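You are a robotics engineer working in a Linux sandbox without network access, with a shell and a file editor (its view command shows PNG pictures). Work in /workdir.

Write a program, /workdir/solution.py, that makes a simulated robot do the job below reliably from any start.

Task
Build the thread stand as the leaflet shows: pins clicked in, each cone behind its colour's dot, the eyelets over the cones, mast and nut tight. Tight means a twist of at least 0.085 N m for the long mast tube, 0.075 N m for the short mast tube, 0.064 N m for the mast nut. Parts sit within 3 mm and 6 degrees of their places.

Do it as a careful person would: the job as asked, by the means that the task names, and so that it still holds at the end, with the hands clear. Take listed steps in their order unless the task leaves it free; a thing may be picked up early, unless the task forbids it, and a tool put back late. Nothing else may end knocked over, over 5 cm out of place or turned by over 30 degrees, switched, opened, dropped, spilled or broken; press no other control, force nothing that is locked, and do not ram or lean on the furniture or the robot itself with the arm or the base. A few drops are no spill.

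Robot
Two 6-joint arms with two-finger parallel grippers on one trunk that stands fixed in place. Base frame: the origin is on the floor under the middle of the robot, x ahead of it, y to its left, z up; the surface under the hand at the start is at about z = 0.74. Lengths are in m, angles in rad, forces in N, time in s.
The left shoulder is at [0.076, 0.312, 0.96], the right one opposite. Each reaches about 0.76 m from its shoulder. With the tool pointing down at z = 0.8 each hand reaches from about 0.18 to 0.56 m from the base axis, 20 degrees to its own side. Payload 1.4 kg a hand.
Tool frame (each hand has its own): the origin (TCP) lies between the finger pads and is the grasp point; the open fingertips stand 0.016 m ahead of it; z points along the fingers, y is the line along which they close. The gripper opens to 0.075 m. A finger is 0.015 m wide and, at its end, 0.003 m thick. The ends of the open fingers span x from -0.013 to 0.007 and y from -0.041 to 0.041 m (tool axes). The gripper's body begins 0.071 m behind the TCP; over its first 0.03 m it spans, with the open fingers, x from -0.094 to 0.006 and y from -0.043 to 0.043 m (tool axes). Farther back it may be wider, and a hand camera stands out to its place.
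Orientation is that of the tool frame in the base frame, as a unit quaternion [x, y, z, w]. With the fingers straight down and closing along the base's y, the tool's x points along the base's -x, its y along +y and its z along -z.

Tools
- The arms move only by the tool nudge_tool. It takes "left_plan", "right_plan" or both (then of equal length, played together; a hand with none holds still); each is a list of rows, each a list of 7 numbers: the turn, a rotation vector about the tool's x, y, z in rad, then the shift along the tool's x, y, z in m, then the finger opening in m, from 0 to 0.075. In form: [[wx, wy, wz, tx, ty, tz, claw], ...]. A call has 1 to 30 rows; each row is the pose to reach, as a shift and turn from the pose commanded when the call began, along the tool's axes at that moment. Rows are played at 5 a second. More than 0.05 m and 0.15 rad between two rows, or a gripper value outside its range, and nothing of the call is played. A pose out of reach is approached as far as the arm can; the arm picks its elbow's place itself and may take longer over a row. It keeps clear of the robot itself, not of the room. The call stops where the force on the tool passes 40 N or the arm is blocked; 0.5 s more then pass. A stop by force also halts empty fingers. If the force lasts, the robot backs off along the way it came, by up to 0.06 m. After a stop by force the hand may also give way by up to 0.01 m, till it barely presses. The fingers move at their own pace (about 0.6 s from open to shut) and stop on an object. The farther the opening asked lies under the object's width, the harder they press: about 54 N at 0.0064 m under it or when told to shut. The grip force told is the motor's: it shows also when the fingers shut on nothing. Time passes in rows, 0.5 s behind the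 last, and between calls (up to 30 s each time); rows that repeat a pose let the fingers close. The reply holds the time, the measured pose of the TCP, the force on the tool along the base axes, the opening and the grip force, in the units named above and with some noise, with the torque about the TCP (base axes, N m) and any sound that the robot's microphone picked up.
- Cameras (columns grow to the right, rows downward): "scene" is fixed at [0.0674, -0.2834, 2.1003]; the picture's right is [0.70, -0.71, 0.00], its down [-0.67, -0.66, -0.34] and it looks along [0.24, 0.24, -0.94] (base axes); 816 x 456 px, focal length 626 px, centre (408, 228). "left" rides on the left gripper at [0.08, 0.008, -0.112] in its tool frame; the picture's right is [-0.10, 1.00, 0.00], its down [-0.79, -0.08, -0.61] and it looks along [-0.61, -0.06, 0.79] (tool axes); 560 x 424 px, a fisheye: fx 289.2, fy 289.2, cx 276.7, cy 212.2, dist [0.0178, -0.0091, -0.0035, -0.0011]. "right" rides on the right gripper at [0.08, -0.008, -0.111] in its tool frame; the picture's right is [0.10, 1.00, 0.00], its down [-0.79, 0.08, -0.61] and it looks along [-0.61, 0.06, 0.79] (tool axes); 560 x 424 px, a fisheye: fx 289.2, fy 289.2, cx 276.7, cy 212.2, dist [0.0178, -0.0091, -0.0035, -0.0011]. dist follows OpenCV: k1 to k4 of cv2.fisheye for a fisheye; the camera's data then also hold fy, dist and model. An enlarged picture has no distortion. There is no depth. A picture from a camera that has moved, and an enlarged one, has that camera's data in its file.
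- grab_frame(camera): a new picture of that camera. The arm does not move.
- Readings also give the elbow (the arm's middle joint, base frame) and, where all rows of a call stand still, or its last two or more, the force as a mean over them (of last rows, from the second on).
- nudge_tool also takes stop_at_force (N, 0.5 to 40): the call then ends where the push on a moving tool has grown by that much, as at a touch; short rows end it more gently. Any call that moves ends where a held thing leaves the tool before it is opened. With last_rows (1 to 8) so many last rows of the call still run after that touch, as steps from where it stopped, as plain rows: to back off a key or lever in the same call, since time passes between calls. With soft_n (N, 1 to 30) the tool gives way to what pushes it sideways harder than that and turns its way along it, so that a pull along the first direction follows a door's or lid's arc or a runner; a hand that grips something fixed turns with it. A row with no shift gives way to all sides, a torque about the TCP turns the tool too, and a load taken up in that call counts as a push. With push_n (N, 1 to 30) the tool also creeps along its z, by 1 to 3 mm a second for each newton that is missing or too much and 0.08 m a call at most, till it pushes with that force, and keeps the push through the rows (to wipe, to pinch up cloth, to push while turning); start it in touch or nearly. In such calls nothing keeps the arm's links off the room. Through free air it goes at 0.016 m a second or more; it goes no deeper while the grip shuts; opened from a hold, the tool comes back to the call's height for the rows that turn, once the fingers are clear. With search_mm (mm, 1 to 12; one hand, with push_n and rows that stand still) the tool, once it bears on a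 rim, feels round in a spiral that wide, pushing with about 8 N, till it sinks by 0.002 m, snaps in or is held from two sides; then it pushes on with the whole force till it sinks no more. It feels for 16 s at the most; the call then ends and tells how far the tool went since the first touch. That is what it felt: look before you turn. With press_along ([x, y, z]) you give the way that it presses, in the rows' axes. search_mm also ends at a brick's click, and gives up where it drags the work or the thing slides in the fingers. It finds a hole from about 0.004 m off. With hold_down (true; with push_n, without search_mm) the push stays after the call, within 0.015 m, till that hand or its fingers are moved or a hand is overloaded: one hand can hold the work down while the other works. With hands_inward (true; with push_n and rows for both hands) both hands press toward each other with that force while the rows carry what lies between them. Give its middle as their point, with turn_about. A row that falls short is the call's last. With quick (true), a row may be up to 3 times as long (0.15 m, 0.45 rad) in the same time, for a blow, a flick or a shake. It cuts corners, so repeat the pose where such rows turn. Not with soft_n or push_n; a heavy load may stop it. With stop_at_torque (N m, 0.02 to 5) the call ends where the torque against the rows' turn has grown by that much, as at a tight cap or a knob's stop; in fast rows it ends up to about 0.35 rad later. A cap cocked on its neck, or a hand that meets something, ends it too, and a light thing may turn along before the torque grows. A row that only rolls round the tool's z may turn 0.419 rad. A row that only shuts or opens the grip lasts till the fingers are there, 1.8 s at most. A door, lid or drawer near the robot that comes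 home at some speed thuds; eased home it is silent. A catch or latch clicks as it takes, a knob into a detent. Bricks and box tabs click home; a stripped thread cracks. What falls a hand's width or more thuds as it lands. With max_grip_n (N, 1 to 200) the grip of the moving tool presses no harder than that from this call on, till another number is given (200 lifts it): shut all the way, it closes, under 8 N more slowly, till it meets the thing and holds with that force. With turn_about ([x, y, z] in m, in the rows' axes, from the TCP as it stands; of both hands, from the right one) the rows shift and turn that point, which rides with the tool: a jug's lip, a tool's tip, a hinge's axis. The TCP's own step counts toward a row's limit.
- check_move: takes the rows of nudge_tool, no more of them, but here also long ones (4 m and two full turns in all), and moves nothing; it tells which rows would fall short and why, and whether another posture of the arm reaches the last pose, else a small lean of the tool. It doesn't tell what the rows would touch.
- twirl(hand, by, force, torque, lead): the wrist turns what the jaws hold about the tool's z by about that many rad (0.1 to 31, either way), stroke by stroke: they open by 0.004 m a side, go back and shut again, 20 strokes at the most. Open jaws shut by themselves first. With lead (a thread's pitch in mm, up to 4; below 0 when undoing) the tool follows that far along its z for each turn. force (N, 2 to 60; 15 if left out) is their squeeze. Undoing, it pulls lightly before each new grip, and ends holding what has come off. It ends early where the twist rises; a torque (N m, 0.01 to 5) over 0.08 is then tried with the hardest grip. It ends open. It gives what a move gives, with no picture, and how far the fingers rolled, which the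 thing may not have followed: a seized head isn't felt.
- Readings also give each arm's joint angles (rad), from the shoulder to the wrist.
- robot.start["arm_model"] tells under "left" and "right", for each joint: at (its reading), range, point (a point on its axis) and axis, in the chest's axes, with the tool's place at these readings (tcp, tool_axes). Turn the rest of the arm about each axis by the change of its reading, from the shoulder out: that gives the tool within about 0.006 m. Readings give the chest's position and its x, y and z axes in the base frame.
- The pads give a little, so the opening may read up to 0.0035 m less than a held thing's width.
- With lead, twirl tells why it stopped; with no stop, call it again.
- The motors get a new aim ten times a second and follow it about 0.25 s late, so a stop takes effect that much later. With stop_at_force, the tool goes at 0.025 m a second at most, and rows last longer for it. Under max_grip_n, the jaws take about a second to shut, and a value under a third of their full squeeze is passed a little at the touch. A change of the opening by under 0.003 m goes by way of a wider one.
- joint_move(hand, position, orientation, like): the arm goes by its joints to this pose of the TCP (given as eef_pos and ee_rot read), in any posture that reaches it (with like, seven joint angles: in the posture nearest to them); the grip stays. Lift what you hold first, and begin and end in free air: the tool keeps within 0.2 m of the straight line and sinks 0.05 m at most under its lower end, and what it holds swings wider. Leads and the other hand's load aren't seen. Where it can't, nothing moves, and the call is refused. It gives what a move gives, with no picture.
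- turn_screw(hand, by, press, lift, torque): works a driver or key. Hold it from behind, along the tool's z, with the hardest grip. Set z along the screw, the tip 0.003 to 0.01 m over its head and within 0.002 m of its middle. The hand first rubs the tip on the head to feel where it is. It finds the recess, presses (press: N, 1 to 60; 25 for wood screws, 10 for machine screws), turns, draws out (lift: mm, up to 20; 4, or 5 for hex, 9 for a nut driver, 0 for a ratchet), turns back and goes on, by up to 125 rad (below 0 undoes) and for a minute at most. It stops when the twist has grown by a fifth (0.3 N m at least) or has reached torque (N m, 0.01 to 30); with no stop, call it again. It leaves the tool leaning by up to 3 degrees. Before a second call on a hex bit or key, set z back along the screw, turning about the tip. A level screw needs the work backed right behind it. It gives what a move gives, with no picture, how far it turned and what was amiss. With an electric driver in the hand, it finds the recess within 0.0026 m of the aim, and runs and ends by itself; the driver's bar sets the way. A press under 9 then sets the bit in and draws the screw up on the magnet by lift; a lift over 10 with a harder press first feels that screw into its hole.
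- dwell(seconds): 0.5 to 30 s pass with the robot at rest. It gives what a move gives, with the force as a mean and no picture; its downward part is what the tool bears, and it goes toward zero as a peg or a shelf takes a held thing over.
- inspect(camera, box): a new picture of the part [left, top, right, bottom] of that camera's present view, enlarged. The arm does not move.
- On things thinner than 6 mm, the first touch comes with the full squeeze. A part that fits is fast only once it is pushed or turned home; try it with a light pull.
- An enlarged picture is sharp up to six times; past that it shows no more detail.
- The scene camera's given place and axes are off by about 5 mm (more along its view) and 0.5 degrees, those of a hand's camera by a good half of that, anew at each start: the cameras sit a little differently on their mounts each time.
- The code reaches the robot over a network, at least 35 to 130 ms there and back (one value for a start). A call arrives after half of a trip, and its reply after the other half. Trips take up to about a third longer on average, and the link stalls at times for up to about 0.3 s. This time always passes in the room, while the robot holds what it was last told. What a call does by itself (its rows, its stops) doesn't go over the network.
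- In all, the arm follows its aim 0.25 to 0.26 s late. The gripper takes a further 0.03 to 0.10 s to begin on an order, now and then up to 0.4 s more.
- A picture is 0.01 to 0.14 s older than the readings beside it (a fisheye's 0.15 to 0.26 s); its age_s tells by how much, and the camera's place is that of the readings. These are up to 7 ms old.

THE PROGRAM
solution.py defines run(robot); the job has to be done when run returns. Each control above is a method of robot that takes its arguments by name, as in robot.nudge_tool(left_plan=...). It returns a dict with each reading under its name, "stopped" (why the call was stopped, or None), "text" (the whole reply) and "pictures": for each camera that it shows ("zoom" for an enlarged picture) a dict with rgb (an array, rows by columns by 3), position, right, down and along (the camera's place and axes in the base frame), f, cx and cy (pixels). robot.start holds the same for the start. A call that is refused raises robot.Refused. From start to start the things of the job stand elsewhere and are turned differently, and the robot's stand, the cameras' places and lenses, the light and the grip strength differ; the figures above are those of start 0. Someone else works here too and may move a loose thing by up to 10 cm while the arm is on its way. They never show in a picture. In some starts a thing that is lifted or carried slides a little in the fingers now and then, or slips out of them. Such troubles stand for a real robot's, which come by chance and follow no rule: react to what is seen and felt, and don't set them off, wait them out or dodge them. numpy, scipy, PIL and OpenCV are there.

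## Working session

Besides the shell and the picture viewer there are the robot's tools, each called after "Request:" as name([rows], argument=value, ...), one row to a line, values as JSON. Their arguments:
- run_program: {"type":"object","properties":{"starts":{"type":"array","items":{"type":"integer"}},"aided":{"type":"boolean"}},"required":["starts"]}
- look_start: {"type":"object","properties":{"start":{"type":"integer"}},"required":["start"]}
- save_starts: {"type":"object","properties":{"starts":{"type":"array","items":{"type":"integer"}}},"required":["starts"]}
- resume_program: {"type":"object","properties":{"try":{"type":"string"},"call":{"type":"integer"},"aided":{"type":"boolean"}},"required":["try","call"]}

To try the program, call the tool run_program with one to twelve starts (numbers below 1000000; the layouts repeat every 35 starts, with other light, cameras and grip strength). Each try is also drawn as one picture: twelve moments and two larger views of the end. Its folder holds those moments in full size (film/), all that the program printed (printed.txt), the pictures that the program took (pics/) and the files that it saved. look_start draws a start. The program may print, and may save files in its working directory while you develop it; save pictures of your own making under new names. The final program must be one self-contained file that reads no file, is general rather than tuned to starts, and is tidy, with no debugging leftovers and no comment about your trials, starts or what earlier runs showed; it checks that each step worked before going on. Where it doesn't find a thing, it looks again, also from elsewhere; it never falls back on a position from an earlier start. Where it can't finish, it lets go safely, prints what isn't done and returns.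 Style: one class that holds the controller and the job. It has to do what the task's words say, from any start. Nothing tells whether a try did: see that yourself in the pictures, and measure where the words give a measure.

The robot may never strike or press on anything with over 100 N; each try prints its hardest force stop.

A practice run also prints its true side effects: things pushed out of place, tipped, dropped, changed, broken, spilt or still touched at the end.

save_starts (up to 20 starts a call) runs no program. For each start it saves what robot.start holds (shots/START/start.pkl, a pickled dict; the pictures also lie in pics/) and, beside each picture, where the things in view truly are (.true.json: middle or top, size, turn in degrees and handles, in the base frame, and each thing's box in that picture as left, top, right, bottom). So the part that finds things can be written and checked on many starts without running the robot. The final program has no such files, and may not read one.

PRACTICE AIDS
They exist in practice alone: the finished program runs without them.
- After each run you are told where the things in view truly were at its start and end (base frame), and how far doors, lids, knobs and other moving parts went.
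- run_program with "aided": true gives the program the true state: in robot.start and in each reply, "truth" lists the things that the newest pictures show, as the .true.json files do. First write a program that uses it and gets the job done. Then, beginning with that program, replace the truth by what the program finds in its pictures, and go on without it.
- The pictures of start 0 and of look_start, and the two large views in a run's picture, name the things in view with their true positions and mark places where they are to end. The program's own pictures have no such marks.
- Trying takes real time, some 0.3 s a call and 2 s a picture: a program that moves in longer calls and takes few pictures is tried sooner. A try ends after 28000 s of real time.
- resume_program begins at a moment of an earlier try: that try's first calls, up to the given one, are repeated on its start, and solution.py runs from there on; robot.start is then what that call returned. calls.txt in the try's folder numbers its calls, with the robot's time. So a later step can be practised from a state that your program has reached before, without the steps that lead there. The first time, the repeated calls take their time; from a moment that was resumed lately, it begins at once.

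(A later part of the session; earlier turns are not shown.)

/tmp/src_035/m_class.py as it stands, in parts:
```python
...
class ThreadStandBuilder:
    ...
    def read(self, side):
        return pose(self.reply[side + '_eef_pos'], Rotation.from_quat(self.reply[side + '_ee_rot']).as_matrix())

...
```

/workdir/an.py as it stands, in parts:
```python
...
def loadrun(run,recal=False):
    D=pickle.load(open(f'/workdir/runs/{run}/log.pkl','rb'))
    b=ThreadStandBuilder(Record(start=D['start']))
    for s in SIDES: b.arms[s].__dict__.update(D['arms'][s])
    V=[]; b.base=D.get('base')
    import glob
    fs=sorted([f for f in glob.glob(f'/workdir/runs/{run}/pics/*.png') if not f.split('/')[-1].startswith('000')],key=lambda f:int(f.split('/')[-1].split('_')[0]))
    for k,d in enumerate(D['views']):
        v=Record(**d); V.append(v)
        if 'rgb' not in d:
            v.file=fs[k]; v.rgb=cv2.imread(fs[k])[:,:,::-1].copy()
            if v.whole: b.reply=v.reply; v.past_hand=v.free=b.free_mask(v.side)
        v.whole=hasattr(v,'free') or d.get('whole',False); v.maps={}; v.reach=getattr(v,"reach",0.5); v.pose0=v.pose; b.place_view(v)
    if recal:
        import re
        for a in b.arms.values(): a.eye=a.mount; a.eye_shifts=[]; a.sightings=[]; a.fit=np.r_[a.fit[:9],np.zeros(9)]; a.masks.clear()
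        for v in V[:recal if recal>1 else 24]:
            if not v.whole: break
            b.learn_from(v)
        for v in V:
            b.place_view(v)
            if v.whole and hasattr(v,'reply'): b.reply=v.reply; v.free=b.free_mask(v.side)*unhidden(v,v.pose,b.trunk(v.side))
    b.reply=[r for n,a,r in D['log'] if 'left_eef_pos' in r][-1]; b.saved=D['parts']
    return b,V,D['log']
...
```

View /workdir/runs/035_start551/film.png

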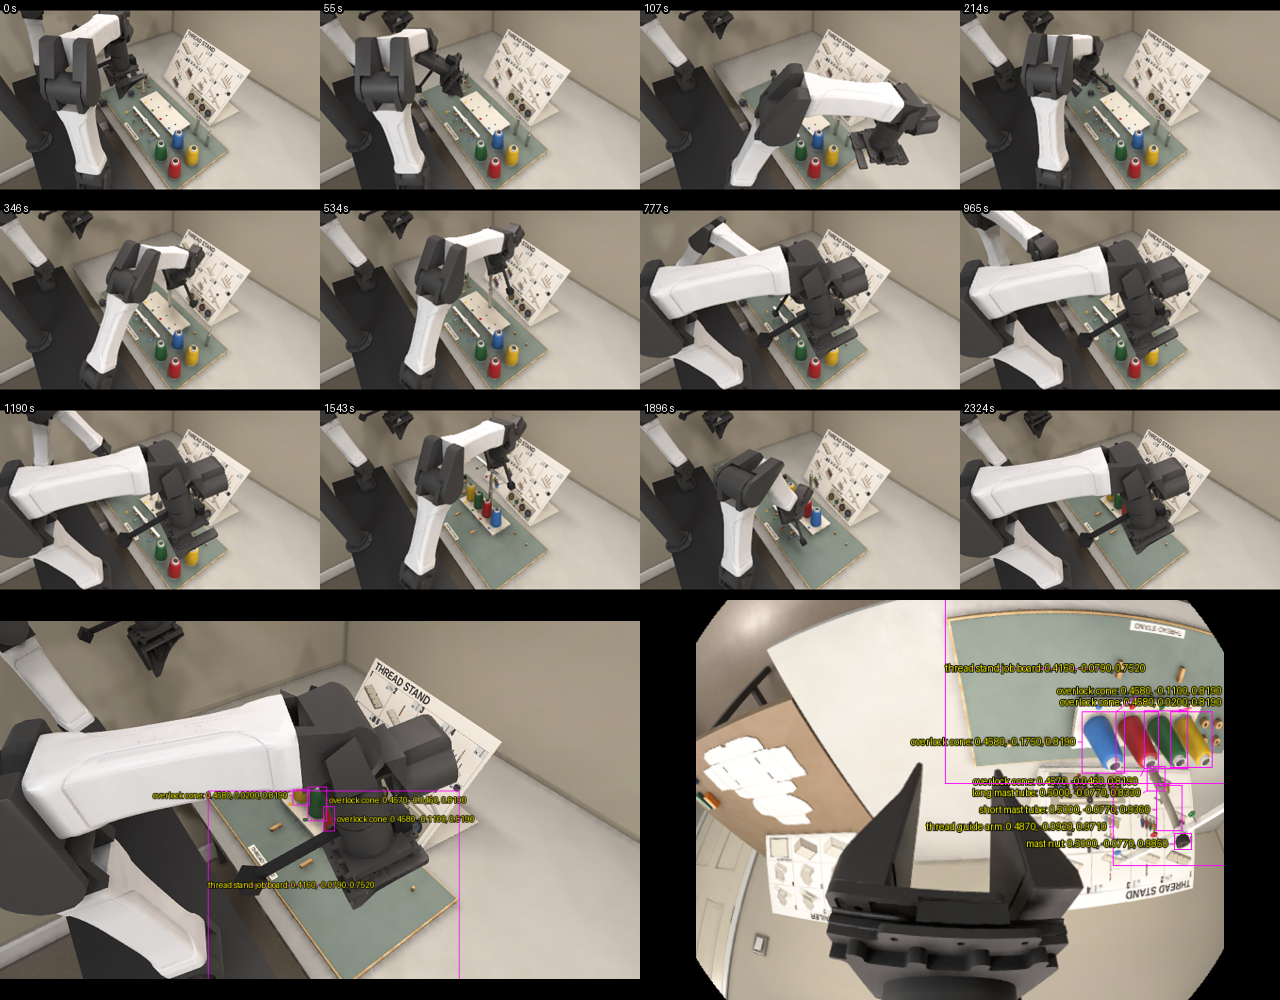

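```bash
cd /workdir; ls runs/035_start551; ls runs/035_start551/pics | tail -40; tail -330 runs/035_start551/calls.txt | cut -c1-170 | awk 'NR%1==0' | grep -v "nudge_tool" | head -80
```

```text
calls.txt
film
film.png
pics
printed.txt
solution.py
858_left.json
858_left.png
859_right.json
859_right.png
861_zoom.json
861_zoom.png
874_zoom.json
874_zoom.png
877_zoom.json
877_zoom.png
901_zoom.json
901_zoom.png
903_left.json
903_left.png
904_right.json
904_right.png
906_zoom.json
906_zoom.png
921_zoom.json
921_zoom.png
923_zoom.json
923_zoom.png
948_zoom.json
948_zoom.png
950_left.json
950_left.png
951_right.json
951_right.png
953_zoom.json
953_zoom.png
968_zoom.json
968_zoom.png
970_zoom.json
970_zoom.png
972_zoom.json
972_zoom.png
974_zoom.json
974_zoom.png
999_zoom.json
999_zoom.png
1210 1761.8 s inspect
1212 1765.2 s inspect
1235 1797.0 s inspect
1237 1800.6 s inspect
1261 1834.0 s inspect
1263 1837.6 s inspect
1301 1894.2 s inspect
1315 1910.3 s inspect
1317 1913.6 s inspect
1332 1930.8 s inspect
1335 1938.2 s inspect
1348 1955.1 s inspect
1350 1958.6 s inspect
1364 1975.7 s inspect
1368 1983.8 s inspect
1371 1989.2 s inspect
1483 2311.4 s grab_frame
1485 2313.7 s inspect
1488 2320.4 s inspect
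```

```bash
cd /workdir; grep -v nudge_tool runs/035_start551/calls.txt | tail -75 | tr '\n' ';'; cat mont.py; cat tile.py
```

```text
772 1196.0 s inspect;774 1199.5 s inspect;776 1203.8 s inspect;799 1228.3 s inspect;801 1231.4 s grab_frame;802 1231.4 s grab_frame;804 1235.2 s inspect;817 1249.5 s inspect;819 1254.4 s inspect;843 1281.7 s inspect;845 1285.0 s grab_frame;846 1285.1 s grab_frame;848 1288.2 s inspect;863 1305.7 s inspect;865 1309.9 s inspect;889 1336.7 s inspect;891 1340.4 s grab_frame;892 1340.4 s grab_frame;894 1346.3 s inspect;909 1363.7 s inspect;911 1366.8 s inspect;913 1372.8 s inspect;915 1374.9 s inspect;939 1400.9 s inspect;941 1404.2 s grab_frame;942 1404.2 s grab_frame;944 1407.6 s inspect;956 1423.0 s grab_frame;958 1425.7 s grab_frame;960 1427.3 s grab_frame;962 1431.8 s grab_frame;964 1433.8 s grab_frame;966 1435.4 s grab_frame;967 1435.5 s inspect;969 1440.7 s grab_frame;970 1440.8 s inspect;972 1444.2 s grab_frame;973 1444.3 s inspect;975 1447.1 s grab_frame;976 1447.2 s grab_frame;978 1450.4 s inspect;991 1466.3 s inspect;993 1470.2 s inspect;1016 1495.3 s inspect;1019 1504.4 s inspect;1032 1519.8 s inspect;1034 1522.7 s inspect;1057 1554.0 s inspect;1059 1557.7 s inspect;1082 1590.0 s inspect;1084 1593.9 s inspect;1106 1625.5 s inspect;1108 1629.6 s inspect;1144 1684.2 s inspect;1157 1699.5 s inspect;1159 1702.8 s inspect;1210 1761.8 s inspect;1212 1765.2 s inspect;1235 1797.0 s inspect;1237 1800.6 s inspect;1261 1834.0 s inspect;1263 1837.6 s inspect;1301 1894.2 s inspect;1315 1910.3 s inspect;1317 1913.6 s inspect;1332 1930.8 s inspect;1335 1938.2 s inspect;1348 1955.1 s inspect;1350 1958.6 s inspect;1364 1975.7 s inspect;1368 1983.8 s inspect;1371 1989.2 s inspect;1483 2311.4 s grab_frame;1485 2313.7 s inspect;1488 2320.4 s inspect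;import pickle,cv2,numpy as np
for k in range(3):
    ims=[]
    for s in range(k*12,min(35,k*12+12)):
        st=pickle.load(open(f'shots/{s}/start.pkl','rb'))
        im=st['pictures']['scene']['rgb'][:,:,::-1].copy()
        im=cv2.resize(im,(612,342),interpolation=cv2.INTER_AREA)
        cv2.putText(im,str(s),(5,25),0,0.8,(0,0,255),2)
        ims.append(im)
    while len(ims)<12: ims.append(np.zeros_like(ims[0]))
    cv2.imwrite(f'pics/mont{k}.png',np.vstack([np.hstack(ims[i*3:i*3+3]) for i in range(4)]))
import sys,cv2,numpy as np
def tile(files,out,cols=2,scale=1.0,label=True):
    ims=[]
    for f in files:
        im=cv2.imread(f) if isinstance(f,str) else f
        if scale!=1: im=cv2.resize(im,None,fx=scale,fy=scale,interpolation=cv2.INTER_AREA if scale<1 else cv2.INTER_CUBIC)
        if label and isinstance(f,str): cv2.putText(im,f.split('/')[-1][:-4],(3,14),0,0.5,(0,0,255),1)
        ims.append(im)
    h=max(i.shape[0] for i in ims); w=max(i.shape[1] for i in ims)
    rows=(len(ims)+cols-1)//cols
    o=np.zeros((rows*h,cols*w,3),np.uint8)
    for k,i in enumerate(ims): o[k//cols*h:k//cols*h+i.shape[0],k%cols*w:k%cols*w+i.shape[1]]=i
    cv2.imwrite(out,o)
if __name__=='__main__':
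    tile(sys.argv[4:],sys.argv[1],int(sys.argv[2]),float(sys.argv[3]))
```

```bash
cd /workdir; ls runs/035_start551/pics/*.png | sed 's/.*\///' | sort -n | tail -36 | tr '\n' ' '; cat > /tmp/t.py <<'E'
import sys,glob,cv2,numpy as np,os
d,a,b=sys.argv[1],int(sys.argv[2]),int(sys.argv[3])
fs=sorted(glob.glob(d+'/pics/*.png'),key=lambda f:int(os.path.basename(f).split('_')[0]))[a:b or None]
W,H=int(sys.argv[4]) if len(sys.argv)>4 else 380,0
H=W*3//4; cols=1520//W
o=np.zeros(((len(fs)+cols-1)//cols*H,cols*W,3),np.uint8)
for k,f in enumerate(fs):
    im=cv2.imread(f); s=min(W/im.shape[1],H/im.shape[0]); im=cv2.resize(im,None,fx=s,fy=s,interpolation=cv2.INTER_AREA)[:H,:W]
    cv2.putText(im,os.path.basename(f)[:-4],(3,14),0,0.5,(0,0,255),1)
    o[k//cols*H:k//cols*H+im.shape[0],k%cols*W:k%cols*W+im.shape[1]]=im
cv2.imwrite('/tmp/v.png',o)
E
python /tmp/t.py runs/035_start551 -28 -12
```

```text
1036_right.png 1038_zoom.png 1052_zoom.png 1054_zoom.png 1077_zoom.png 1080_zoom.png 1093_zoom.png 1095_zoom.png 1119_zoom.png 1121_zoom.png 1144_zoom.png 1146_zoom.png 1169_zoom.png 1171_zoom.png 1207_zoom.png 1220_zoom.png 1222_zoom.png 1274_zoom.png 1276_zoom.png 1299_zoom.png 1302_zoom.png 1326_zoom.png 1328_zoom.png 1366_zoom.png 1381_zoom.png 1383_zoom.png 1398_zoom.png 1401_zoom.png 1414_zoom.png 1416_zoom.png 1430_zoom.png 1434_zoom.png 1437_zoom.png 1552_right.png 1554_zoom.png 1557_zoom.png 
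```

View /tmp/v.png

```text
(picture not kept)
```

```bash
cd /workdir; python /tmp/t.py runs/035_start551 -12 0
```

```text
(no output)
```

View /tmp/v.png

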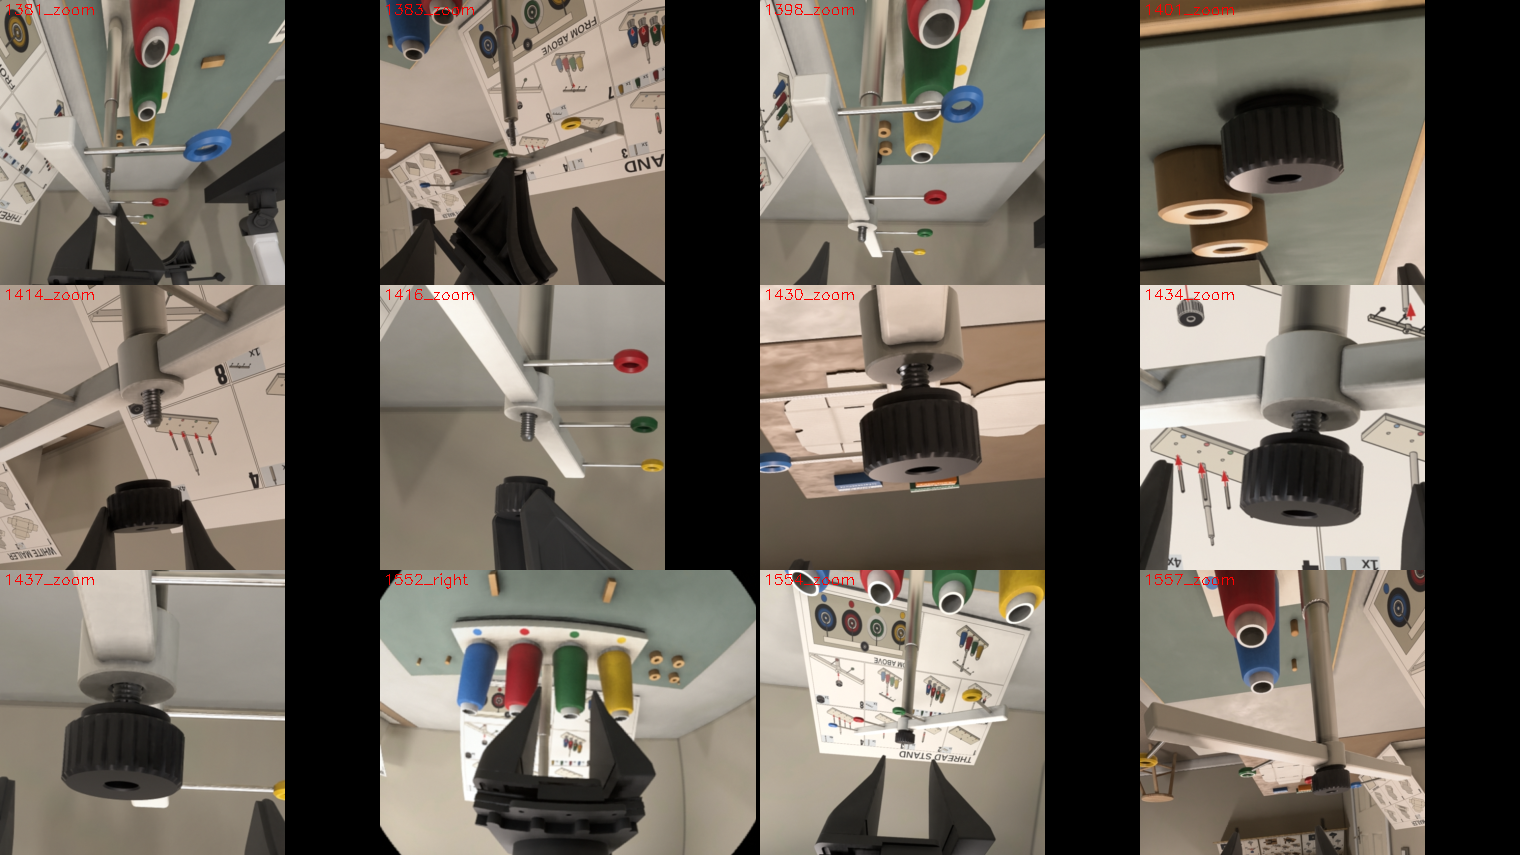

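```bash
cd /workdir; cat dev.py; sed -n 1,75p src/e_kit.py
```

```text
import pickle,time,sys,traceback,copy
import numpy as np
from core import *
import core
np.set_printoptions(precision=4,suppress=True,linewidth=200)
KIND={'cone holder':'holder','overlock cone':'cone','thread guide arm':'arm','spool pin':'pin','long mast tube':'long tube','short mast tube':'short tube','mast nut':'nut'}
def mm(v): return np.round(np.asarray(v)*1000,1)
def slim(v):
    d={k:x for k,x in v.__dict__.items() if k not in('maps','rgb','free','past_hand')}; d['whole']=hasattr(v,'free')
    return d
def logged(cls):
    class Dev(cls):
        def __init__(s,robot,resume=None):
            s.log=[]; s.shots=[]; s.calls=0; s.truth=[]
            if resume:
                s.__dict__.update(pickle.load(open('/workdir/runs/'+resume+'.pkl','rb'))); s.robot=robot
                if 'left_eef_pos' in robot.start: s.reply=robot.start
                for k,a in s.arms.items():
                    if max(np.divide(apart(a.aim,s.read(k)),(0.008,0.08)))>1: print('resync',k,apart(a.aim,s.read(k))); a.aim=s.read(k)
            else:
                super().__init__(robot); s.start0={k:v for k,v in robot.start.items()}
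                lt=[t for t in robot.start.get('truth',[]) if t['name']=='long mast tube']
                s.O=np.array([lt[0]['centre'][0]-0.045,lt[0]['centre'][1]+0.18,0.769]) if lt else None
        def call(s,name,**a):
            r=super().call(name,**a); s.calls+=1; s.log.append((name,a,{k:v for k,v in r.items() if k!='pictures'}))
            if r.get('truth'): s.truth=r['truth']
            if r.get('stopped') and 'torque grew' not in r['stopped']: print('   !! call',s.calls,'t',r.get('t'),r['stopped'][:200])
            for l in r['text'].split('\n'):
                if 'out of reach' in l: print('   !! call',s.calls,l[:220])
            if r.get('heard'): print('   heard',r['heard'],'call',s.calls)
            return r
        def take(s,side,box=None):
            v=super().take(side,box); v.n=s.calls; v.truth=s.truth
            v.state=copy.deepcopy(dict(parts=s.parts,plate=s.plate,held={k:[i for i,p in enumerate(s.parts) if p is a.held] for k,a in s.arms.items()})); v.reply={k:x for k,x in s.reply.items() if k not in('pictures','text','truth')}
            s.shots.append(slim(v)); return v
        def tr(s,part,frame):
            c=[t for t in s.truth if KIND.get(t['name'])==part.kind]
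            if not c or s.O is None: return ''
            m=carry(frame,SHAPES[part.kind].middle); t=min(c,key=lambda t:np.linalg.norm(np.array(t['centre'])-s.O-m))
            return 'TRUE %s tilt %d yaw %d'%(mm(np.array(t['centre'])-s.O-m),t['tilt'],t['yaw'])
        PEEK=False
        def peek(s,side,part):
            if s.PEEK:
                F=s.frame_of(part); s.sight(side,part,F,[F[:3,3]-0.012*UP]); print('   peek',s.calls,mm(carry(F,SHAPES[part.kind].middle)),s.tr(part,F))
        def cheat_stock(s):
            views=[]
            for side in SIDES: s.park(OTHER[side]); views+=s.calibrate(side)
            s.find_trunk(); s.first_views=views=s.survey(table_cells(0.04),views,times=3,learn=True); edge=find_leaflet(views)
            if edge is not None: s.leaflet=carry(edge,LEAFLET/1000)
            import fake
            s.T=s.start0['truth']; roots={k:a.root for k,a in s.arms.items()}; lf=s.leaflet
            s.T=max([s.start0['truth']]+[v['truth'] for v in s.shots],key=len); fake.stock(s,0,0); s.leaflet=lf
            for k,a in s.arms.items(): a.root=roots[k]
        def stocked(s):
            print('STOCK t',s.reply['t'],'cpu',round(time.process_time()),'leaflet',mm(s.leaflet[:2,:2]).tolist())
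            for p in s.parts[1:]: print('   ',p.kind,p.colour or '',mm(p.frame[:3,3]),p.frame[:3,2].round(2),s.tr(p,p.frame))
            s.checkpoint('e0')
        def checkpoint(s,name):
            for a in s.arms.values(): a.masks.clear()
            pickle.dump({k:v for k,v in s.__dict__.items() if k not in('robot','log','shots','travel','first_views')},open(name+'.pkl','wb')); print('CHECKPOINT',name,'call',s.calls,'t',s.reply['t'],'cpu',round(time.process_time()))
        def dump(s):
            pickle.dump(dict(base=s.base,start=s.start0,log=s.log,views=s.shots,parts=s.parts,arms={k:{a:b for a,b in v.__dict__.items() if a not in('lens','masks')} for k,v in s.arms.items()}),open('log.pkl','wb'))
    return Dev
def session(robot,fn,resume=None):
    b=logged(ThreadStandBuilder)(robot,resume)
    f=open('out.txt','w',buffering=1); sys.stdout=f
    try: fn(b)
    except Exception: traceback.print_exc(file=f)
    finally: b.dump(); f.close(); sys.stdout=sys.__stdout__

def toss(b,side,way,k):
    "plays a way with the fingers opening from row k on"
    arm=b.arms[side]; rows=[]
    for ends in itertools.pairwise([arm.aim,*b.commands(side,way)]):
        (distance, angle), swing = apart(*ends), np.ptp(backward(arm.links, np.array(ends))[0][:, :4], axis=0).max()
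        count = max(1, int(np.ceil(max(distance / 0.049, angle / 0.147, min(swing, 1) / 0.2))))
        rows.extend(between(*ends, np.arange(1, count + 1) / count))
    rows=rows[:18]; k=min(k,len(rows)-1); plan=b.rows(side,rows,0.0); plan[k:,6]=HANDLING[arm.held.kind].opening+0.01
    b.call('nudge_tool',**{side+'_plan':plan.tolist()}); arm.aim=b.read(side); arm.opening=plan[-1,6]; return len(rows),k
def drop_data(b,seed,kinds):
    b.cheat_stock(); rnd=np.random.default_rng(seed); dropped=[]
    for e in [ERRANDS[k] for k in kinds]:
        try:
            plan=b.plan(e); side,part=plan.side,plan.part
            b.find_again=lambda *a:None
            if not b.pick_up(plan): continue
            g=b.spun_grasps(part); ef=b.seat_efforts(side,part,e,g[None])[0][0]; goal=shifted(e.seat,(e.depth+HOVER)*UP)@g[ef.argmin()]
            way=b.way_to(side,goal,0.02) or [shifted(b.aim(side),0.05*UP)]
            r=toss(b,side,way,int(rnd.integers(0,9))); print('drop',e.name,r); b.arms[side].held=None; part.frame=None; dropped.append(part)
            b.park(side,OPEN)
        except RuntimeError as x: print('fail',x)
    b.searching=True; print('SURVEY from view',len(b.shots)); views=b.survey(table_cells(0.04),times=4); print('SURVEY to view',len(b.shots))
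    T={}
    for v in views:
        for t in v.truth:
            if t['name'] in KIND: T[(t['name'],tuple(np.round(t['centre'],2)))]=t
    for t in T.values():
        c=np.array(t['centre'])-b.O; k=KIND[t['name']]
        if all(np.linalg.norm(carry(F,sh.middle)-c)>0.012 for sh,F in b.known()):
            print('LOST',k,mm(c),t['tilt'],t['yaw'],'view',len(b.shots)); eyes=[]; sides=SIDES
            if c[2]<-0.1: continue
            for _ in range(3):
                side=b.look_at(sides,c+circle(4,0.03),(),eyes)
                if side: sides=[side]; eyes.append(b.take(side).pose[:3,3]); b.zoom(side,c+circle(8,0.065))

def with_drops(b,seed,order,drops,stock=True):
    "does some errands; in those of drops the part is let fall during its first travel"
    if stock: b.cheat_stock(); b.checkpoint('e0')
    rnd=np.random.default_rng(seed); travel=b.travel; todo=set(); cur=[None]
    def dropping(side,goal,opening=None):
        if b.arms[side].held is not None and cur[0] in todo:
            way=b.way_to(side,goal,b.gap(side))
            if way:
                todo.discard(cur[0]); r=toss(b,side,way,int(rnd.integers(2,7))); print('DROP',r,'call',b.calls)
                b.play(side,[b.aim(side)]*2,0.0); b.slipped=True; return False
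        return travel(side,goal,opening)
    b.travel=dropping; todo.update(drops)
    for k in order:
        cur[0]=k
        try: b.fit_part(ERRANDS[k]); print('DONE',ERRANDS[k].name)
        except RuntimeError as x:
            print('Stopped',x); b.withdraw(); b.searching=False
            for p in b.missing(): b.parts.remove(p) if False else None
            b.parts=[p for p in b.parts if p.frame is not None]
        b.checkpoint('d%d'%k)
    b.withdraw()
def ticket():
    import os
    os.makedirs('/tmp/tickets',exist_ok=True)
    for k in range(1000):
        try: os.mkdir('/tmp/tickets/%d'%k); return k
        except FileExistsError: pass


# ---------------------------------------------------------------- the kit

KIT = [('cone', colour) for colour in COLOURS] + [(kind, None) for kind in 4 * ['holder'] + ['nut', 'arm', 'long tube', 'short tube'] + 4 * ['pin']]
HOVER, STAND_OFF, LIFT, REST_DEPTH = 0.02, 0.05, 0.035, 0.014
PECKS = np.vstack([np.zeros(3), circle(6, 0.0018), circle(12, 0.0035)])
SURE, LIKELY, FAINT = 0.6, 0.5, 0.3
TRIES, CRAMPED = 16, 30
TIGHT, STROKE_STEP = 0.13, 7.5 * DEG
LEANS = (-60, -45, -25, 0, 15, 30, 38, 45, 52, 60, 67, 75, 90, 112, 135)
STEEP_LEANS = (-128, -125, -112, -90, -75, -60, -45, 45, 60, 75, 90, 112, 128)


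def holds(places, leans=LEANS):
    """Ways to pinch a part, the best place first. A place is a height on it and how far ahead of the pads' middle that lies (mm)."""
    return [(height, ahead, lean, 0.6 * rank) for rank, (height, ahead) in enumerate(places) for lean in leans]


def nips(heights, bite):
    """Ways to pinch a rod that lies on the ground, with the fingers' foremost corner only so far (mm) past its axis."""
    return [(height, 16 - (bite - 7 * abs(np.cos(lean * DEG))) / abs(np.sin(lean * DEG)), lean, 1 + 0.3 * rank)
            for rank, height in enumerate(heights) for lean in (-120, -90, -75, -60, -45, 58, 66, 75, 90, 112, 135)]


def grips_of(ways, opening, headings=range(0, 360, 10)):
    """Tool poses in a part's frame, a row for each way to pinch it and a column for each heading, and what each row costs."""
    height, ahead, lean, cost = (np.array(ways) * [0.001, 0.001, DEG, 1]).T[..., None]
    grasps = pose(height[..., None] * UP, leaning(np.array(headings) * DEG, lean)) @ pose(-ahead[..., None] * UP)
    return Record(grasps=grasps, costs=cost + np.abs(lean - 0.75), opening=opening / 1000)


def handling(usual, spare, width, openings, squeeze, stands=False, early=(0,), rests=(), headings=range(0, 360, 10), thread=None):
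    """How a kind of part is handled; lengths in mm, forces in N.
    usual, spare: the ways to pinch it, and more for when it has fallen; width: what the fingers then span;
    openings: how far they open for it, as a rule and where it is tight.
    stands: whether it may be stood on the table. early: how far above its seat it may be let go.
    rests: where blocks stand under it on the board."""
    grips = [grips_of(ways, opening, headings) for ways, opening in zip((usual, usual + spare), openings)]
    return Record(grips=grips, hold=np.array(usual[0][:2]) / 1000, width=width / 1000, opening=grips[0].opening, squeeze=squeeze,
                  stands=stands, early=np.array(early) / 1000, rests=np.array(rests) / 1000, thread=thread)


def thread(run, turns, squeeze):
    """run: how far (mm) a part is drawn in by its thread, in about so many turns. The squeeze (N) limits the twist
    that it is given; the mast is made tighter than the nut, lest the nut turn it."""
    return Record(run=run / 1000, turns=turns, squeeze=squeeze)


HANDLING = {
    'cone': handling(holds([(78, 0)]), holds([(60, 0), (45, 6), (78, 8)], STEEP_LEANS), 39, (58, 55), 30, stands=True),
    'holder': handling(holds([(21, 4), (25, 9)]), holds([(14, 8)], STEEP_LEANS), 33, (54, 47), 30, stands=True, early=(0, 15, 30)),
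    'nut': handling(holds([(14, 8), (10, 12)]), holds([(7, 11), (4, 13)], STEEP_LEANS), 24, (40, 33), 25, stands=True, thread=thread(6, 6.3, 24)),
    'arm': handling(holds([(11, 8)], (0, 15, 30, 38, 45, 49, 52, 54)), holds([(11, 11)], (-30, -15, 0, 15, 30, 45)), 18, (36, 28), 40,
                    rests=[(0, -70), (0, 70)], headings=(77, 83, 90, 97, 103, 257, 263, 270, 277, 283)),
    'pin': handling(holds([(80, 0), (84, 12)]), nips((72, 84, 60, 48, 36, 24), 4), 8, (30, 18), 200, rests=[(0, 0)]),
    'long tube': handling(holds([(100, 0), (90, 10)]), nips((80, 100, 60, 40, 22, 8), 7.5), 17, (40, 26), 200,
                          rests=[(0, 0)], thread=thread(4, 3, 46)),
    'short tube': handling(holds([(68, 0), (64, 10)]), nips((55, 72, 40, 24, 8), 6.5), 14, (36, 23), 200,
                           rests=[(0, 0)], thread=thread(4, 3, 50)),
}
PINCHES = grips_of(holds([(0, 5), (0, 9)], range(-133, 134, 4)), 0).grasps


def errand(kind, place, depth, guide, colour=None):
    """A step of the leaflet: a part goes to a place, depth (mm) below the mouth where it meets its guide (None: a hole)."""
    return Record(kind=kind, colour=colour, seat=pose(place), depth=depth / 1000, guide=guide, name=' '.join(filter(None, (colour, kind))))


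ERRANDS = ([errand('long tube', STUD, 14, 'stud'), errand('short tube', STUD + 0.115 * UP, 12, 'long tube')]
           + [errand('pin', hole - 0.011 * UP, 11, None) for hole in HOLES[::-1]]
           + [errand('holder', hole + 0.003 * UP, 83, 'pin') for hole in HOLES[::-1]]
           + [errand('cone', hole, 86, 'holder', colour) for hole, colour in zip(HOLES[::-1], COLOURS[::-1])]
           + [errand('arm', STUD + 0.195 * UP, 24, 'short tube'), errand('nut', STUD + 0.209 * UP, 10, 'short tube')])
```

```bash
cd /workdir; sed -n '1368,1490p' runs/035_start551/calls.txt | awk '{printf "%s:%s ", $1, $2}'; echo; grep -n "def plan_strokes" -A40 src/n_plan.py
```

```text
1368:1983.8 1369:1988.2 1370:1989.2 1371:1989.2 1372:1990.2 1373:1991.2 1374:1992.2 1375:1993.1 1376:1994.9 1377:2000.6 1378:2001.7 1379:2006.3 1380:2008.1 1381:2013.6 1382:2014.8 1383:2019.4 1384:2021.3 1385:2026.9 1386:2028.1 1387:2032.6 1388:2034.4 1389:2040.0 1390:2040.9 1391:2045.5 1392:2047.4 1393:2053.0 1394:2054.2 1395:2058.7 1396:2060.5 1397:2066.1 1398:2067.2 1399:2072.0 1400:2073.9 1401:2079.5 1402:2080.7 1403:2085.4 1404:2087.2 1405:2092.8 1406:2093.9 1407:2098.7 1408:2100.6 1409:2106.2 1410:2107.4 1411:2111.9 1412:2113.7 1413:2119.3 1414:2120.4 1415:2125.2 1416:2127.0 1417:2132.6 1418:2133.9 1419:2138.5 1420:2140.4 1421:2146.2 1422:2147.3 1423:2151.9 1424:2153.7 1425:2159.2 1426:2160.4 1427:2165.1 1428:2167.0 1429:2172.6 1430:2173.8 1431:2178.3 1432:2180.3 1433:2185.8 1434:2187.0 1435:2191.7 1436:2193.6 1437:2199.2 1438:2200.4 1439:2204.9 1440:2206.7 1441:2212.4 1442:2213.5 1443:2218.1 1444:2219.9 1445:2225.4 1446:2226.6 1447:2231.2 1448:2232.9 1449:2238.5 1450:2239.6 1451:2244.3 1452:2246.1 1453:2251.6 1454:2252.8 1455:2257.4 1456:2259.3 1457:2261.9 1458:2263.0 1459:2265.2 1460:2267.0 1461:2269.5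 1462:2270.7 1463:2273.0 1464:2274.8 1465:2277.3 1466:2278.5 1467:2280.7 1468:2282.6 1469:2285.2 1470:2286.4 1471:2288.5 1472:2290.5 1473:2293.1 1474:2294.2 1475:2296.5 1476:2298.2 1477:2300.8 1478:2302.0 1479:2304.1 1480:2304.9 1481:2307.3 1482:2311.4 1483:2311.4 1484:2313.7 1485:2313.7 1486:2316.8 1487:2320.3 1488:2320.4 1489:2324.2 
127:    def plan_strokes(self, part):
128-        """The hand, and its poses about a threaded part's axis, for the longest strokes that there is room for."""
129-        handling, headings, best = HANDLING[part.kind], np.arange(24, -25, -1) * STROKE_STEP, Record(merit=0)
130-        height, ahead = handling.hold
131-        for side, lean in itertools.product(SIDES, np.array([45, 35, 25, 52]) * DEG):
132-            around = self.surroundings(side, [part], alone=True)
133-            grasps = pose((height + 0.0005) * UP, leaning(headings, lean)) @ pose(-ahead * UP)
134-            tools = pose(self.frame_of(part)[:3, 3]) @ np.array([grasps, grasps @ pose(-0.035 * UP)])
135-            q, room = self.joints_for(side, tools)
136-            room = np.minimum(room.clip(max=0.15), 14 * self.clearance(side, tools.reshape(-1, 4, 4), handling.opening, around).reshape(2, -1))
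137-            swings = np.abs(np.diff(q[0, :, :4], axis=0)).max(axis=1).clip(0.13)
138-            for first, last in itertools.combinations(np.flatnonzero(room.min(axis=0) > 0.04), 2):
139-                least, ends = room[0, first:last + 1].min(), headings[[first, last]]
140-                merit = 1 + np.ptp(ends) + 5 * (least - swings[first:last].max()) - 0.6 * abs(lean - 45 * DEG) - 0.1 * SIGN[side] * ends.sum()
141-                if least > 0.04 and 5 < last - first < 18 and merit > best.merit:
142-                    best = Record(merit=merit, side=side, grasps=grasps[first:last + 1])
143-        if not best.merit:
144-            raise RuntimeError('there is no room to turn the %s' % part.kind)
145-        return best
```

```bash
cd /workdir; ls runs | tail -60 | tr '\n' ' '; for f in runs/0{28,29,30,31,33,34}_*/out.txt; do python - $f <<'E'
import sys,re
t=open(sys.argv[1]).read()
i=t.rfind('\nnut t')
if i>0:
    s=t[i:]
    y=re.findall(r"\('thread', (-?[\d.]+)\)",s)
    tl=[l for l in s.split('\n') if 'tighten' in l]
    if y: print(sys.argv[1][5:18], tl[0][:90] if tl else '', ' '.join(str(int(float(v))) for v in y))
E
done; grep -n "'arm'\|'nut'" src/c_shapes.py; sed -n 122,160p src/c_shapes.py
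```

```text
025_start212 025_start213 025_start215 025_start219 025_start220 026_start0 026_start1 026_start4 027_start247 027_start251 027_start252 027_start255 027_start259 027_start267 028_start286 028_start287 028_start292 028_start302 029_start316 029_start321 029_start322 029_start323 029_start332 029_start337 029_start344 029_start348 030_start400 030_start403 030_start409 030_start414 030_start421 030_start428 031_start431 031_start436 031_start443 031_start450 032_start457 032_start464 032_start471 032_start478 033_start491 033_start492 033_start493 033_start494 033_start495 033_start497 033_start498 033_start499 034_start492 034_start493 034_start501 034_start506 034_start512 034_start519 035_start526 035_start531 035_start535 035_start542 035_start547 035_start551 028_start292/   tighten right 15 [ 3.6 -0.9  0.6] 0.61 TRUE [-0.4 -0.5  6. ] tilt 0 yaw -84 -90 -90 -90 -90 -90 -90 -90 -90 -90 -90 -90 -90 -90 -90 -90 -90 -90 -90 -90 -90 -90 -90 -90 -90 -90
028_start302/   tighten left 17 [3.  0.6 0.1] 0.44 TRUE [-1.1  0.4  6. ] tilt 0 yaw -111 -90 -90 -90 -90 -90 -90 -90 -90 -90 -90 -90 -90 -90 -90 -90 -90 -90 -90 -90 -90 -90
029_start332/   tighten left 16 [ 1.4 -0.9 -0. ] 0.36 TRUE [-2.3  0.7  6. ] tilt 0 yaw -175 -90 -90 -90 -90 -90 -90 -90 -90 -90 -90 -90 -90 -90 -90 -90 -90 -90 -90 -90 -91 -91
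029_start337/   tighten left 17 [ 3.8 -1.2  0.3] 0.45 TRUE [-0.7 -1.3  6. ] tilt 0 yaw 122 -90 -90 -90 -90 -90 -90 -90 -90 -90 -90 -90 -90 -90 -90 -90 -90 -90 -90 -90 -90
029_start344/   tighten right 16 [ 1.9 -0.6  0.3] 0.61 TRUE [-1.3 -0.9  6. ] tilt 0 yaw 102 -91 -91 -91 -91 -91 -91 -91 -91 -91 -91 -91 -91 -91 -91 -91 -91 -91 -91 -91 -91 -91
029_start348/   tighten left 16 [ 0.6  1.4 -0.2] 0.44 TRUE [-3.4  0.4  6. ] tilt 0 yaw 153 -90 -90 -90 -90 -90 -90 -90 -90 -90 -90 -90 -90 -90 -90 -90 -90 -90 -90 -90 -90 -90
033_start495/   tighten left 18 [ 2.9 -1.1 -0.8] 0.52 TRUE [-1.6 -0.8  6. ] tilt 0 yaw 106 -91 -91 -91 -91 -91 -91 -91 -91 -91 -91 -91 -91 -91 -91 -91 -91 -91 -91 -91
033_start497/   tighten right 16 [ 1.4 -0.   1. ] 0.63 TRUE [-0.6 -1.1  6. ] tilt 0 yaw -37 -90 -90 -90 -90 -90 -90 -90 -90 -90 -90 -90 -90 -90 -90 -90 -90 -90 -90 -90 -90 -90
033_start499/   tighten left 14 [2.  1.8 0.2] 0.59 TRUE [-1.5  1.3  6. ] tilt 0 yaw -96 -90 -90 -90 -90 -90 -90 -90 -90 -90 -90 -90 -90 -90 -90 -90 -90 -90 -90 -90 -90 -90 -90 -90 -90 -90
74:    'nut': shape_of(turned([(0, 8.9), (3, 8.9)]), turned([(3, 11.8), (14, 11.8)]),
76:    'arm': shape_of(turned([(0, 9), (14, 9)]), block((-6, 6), (-108, -6), (3, 11)), block((-6, 6), (6, 108), (3, 11)),
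    """The corners of a piece of a finger, from sections given as (z, back edge, thickness)."""
    return np.array([(x, y, z) for z, back, thick in sections for x in (7, back) for y in (0, thick)], float)


FINGER = [wedge((16, -7, 3.5), (-15, -30, 10)), wedge((-15, -30, 10), (-35, -64, 28)), wedge((-35, -64, 28), (-45, -92, 30), (-56, -92, 30))]
BODY = [block(*spans)[0] for spans in (((-94, 7), (-48, 48), (-55, -90)), ((-74, -14), (-30, 30), (-90, -200)),
                                       ((-14, 70), (-12, 12), (-112, -135)), ((66, 100), (-22, 22), (-104, -140)))]
FINGERTIPS = shape_of(*[((wedge((17, -6.4, 2.3), (-14, -29.5, 8.2)).clip(None, [6, 99, 99]) + [-1, 38.5, 0]) * [1, sign, 1],) * 2
                        for sign in (1, -1)], shade=1)
FINGERTIPS.lengths[FINGERTIPS.points[:, 2] < -0.0135] = 0


HAND_BALLS = np.array([(0, 0, -5, 45), (-20, 22, -55, 40), (-20, -22, -55, 40), (-65, 22, -60, 40), (-65, -22, -60, 40),
                       (-44, 0, -120, 35), (-44, 0, -160, 35), (20, 0, -123, 20), (50, 0, -123, 20), (83, 0, -122, 25)]) / 1000


@functools.lru_cache(maxsize=None)
def gripper_at(gap_mm):
    pieces = [(piece + [0, gap_mm / 2, 0]) * [1, sign, 1] for piece in FINGER for sign in (1, -1)] + BODY
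    return Record(solids=np.array([faces_of(piece) for piece in pieces]), corners=np.vstack(pieces) / 1000)


def gripper(gap):
    """The fingers and the gripper's body in the tool's frame, as solids and as their corners."""
    return gripper_at(int(round(gap * 1000)))


def blocked(solids, eye, points, swell, through=1.0):
    """Which solids stand between the eye and each point (through above 1: also behind it)."""
    start = solids[..., :3] @ eye + solids[..., 3] - swell
    rate = np.einsum('skd,nd->nsk', solids[..., :3], points - eye)
    cross = -start / np.where(np.abs(rate) < 1e-9, 1e-9, rate)
    enter = np.where(rate <= -1e-9, cross, 0).max(axis=2)
    return enter < np.minimum(np.where(rate > -1e-9, cross, through).min(axis=2), through)


def unhidden(lens, camera, solids):
    """A mask of the pixels that see past some solids."""
    height, width = lens.rgb.shape[:2]
```

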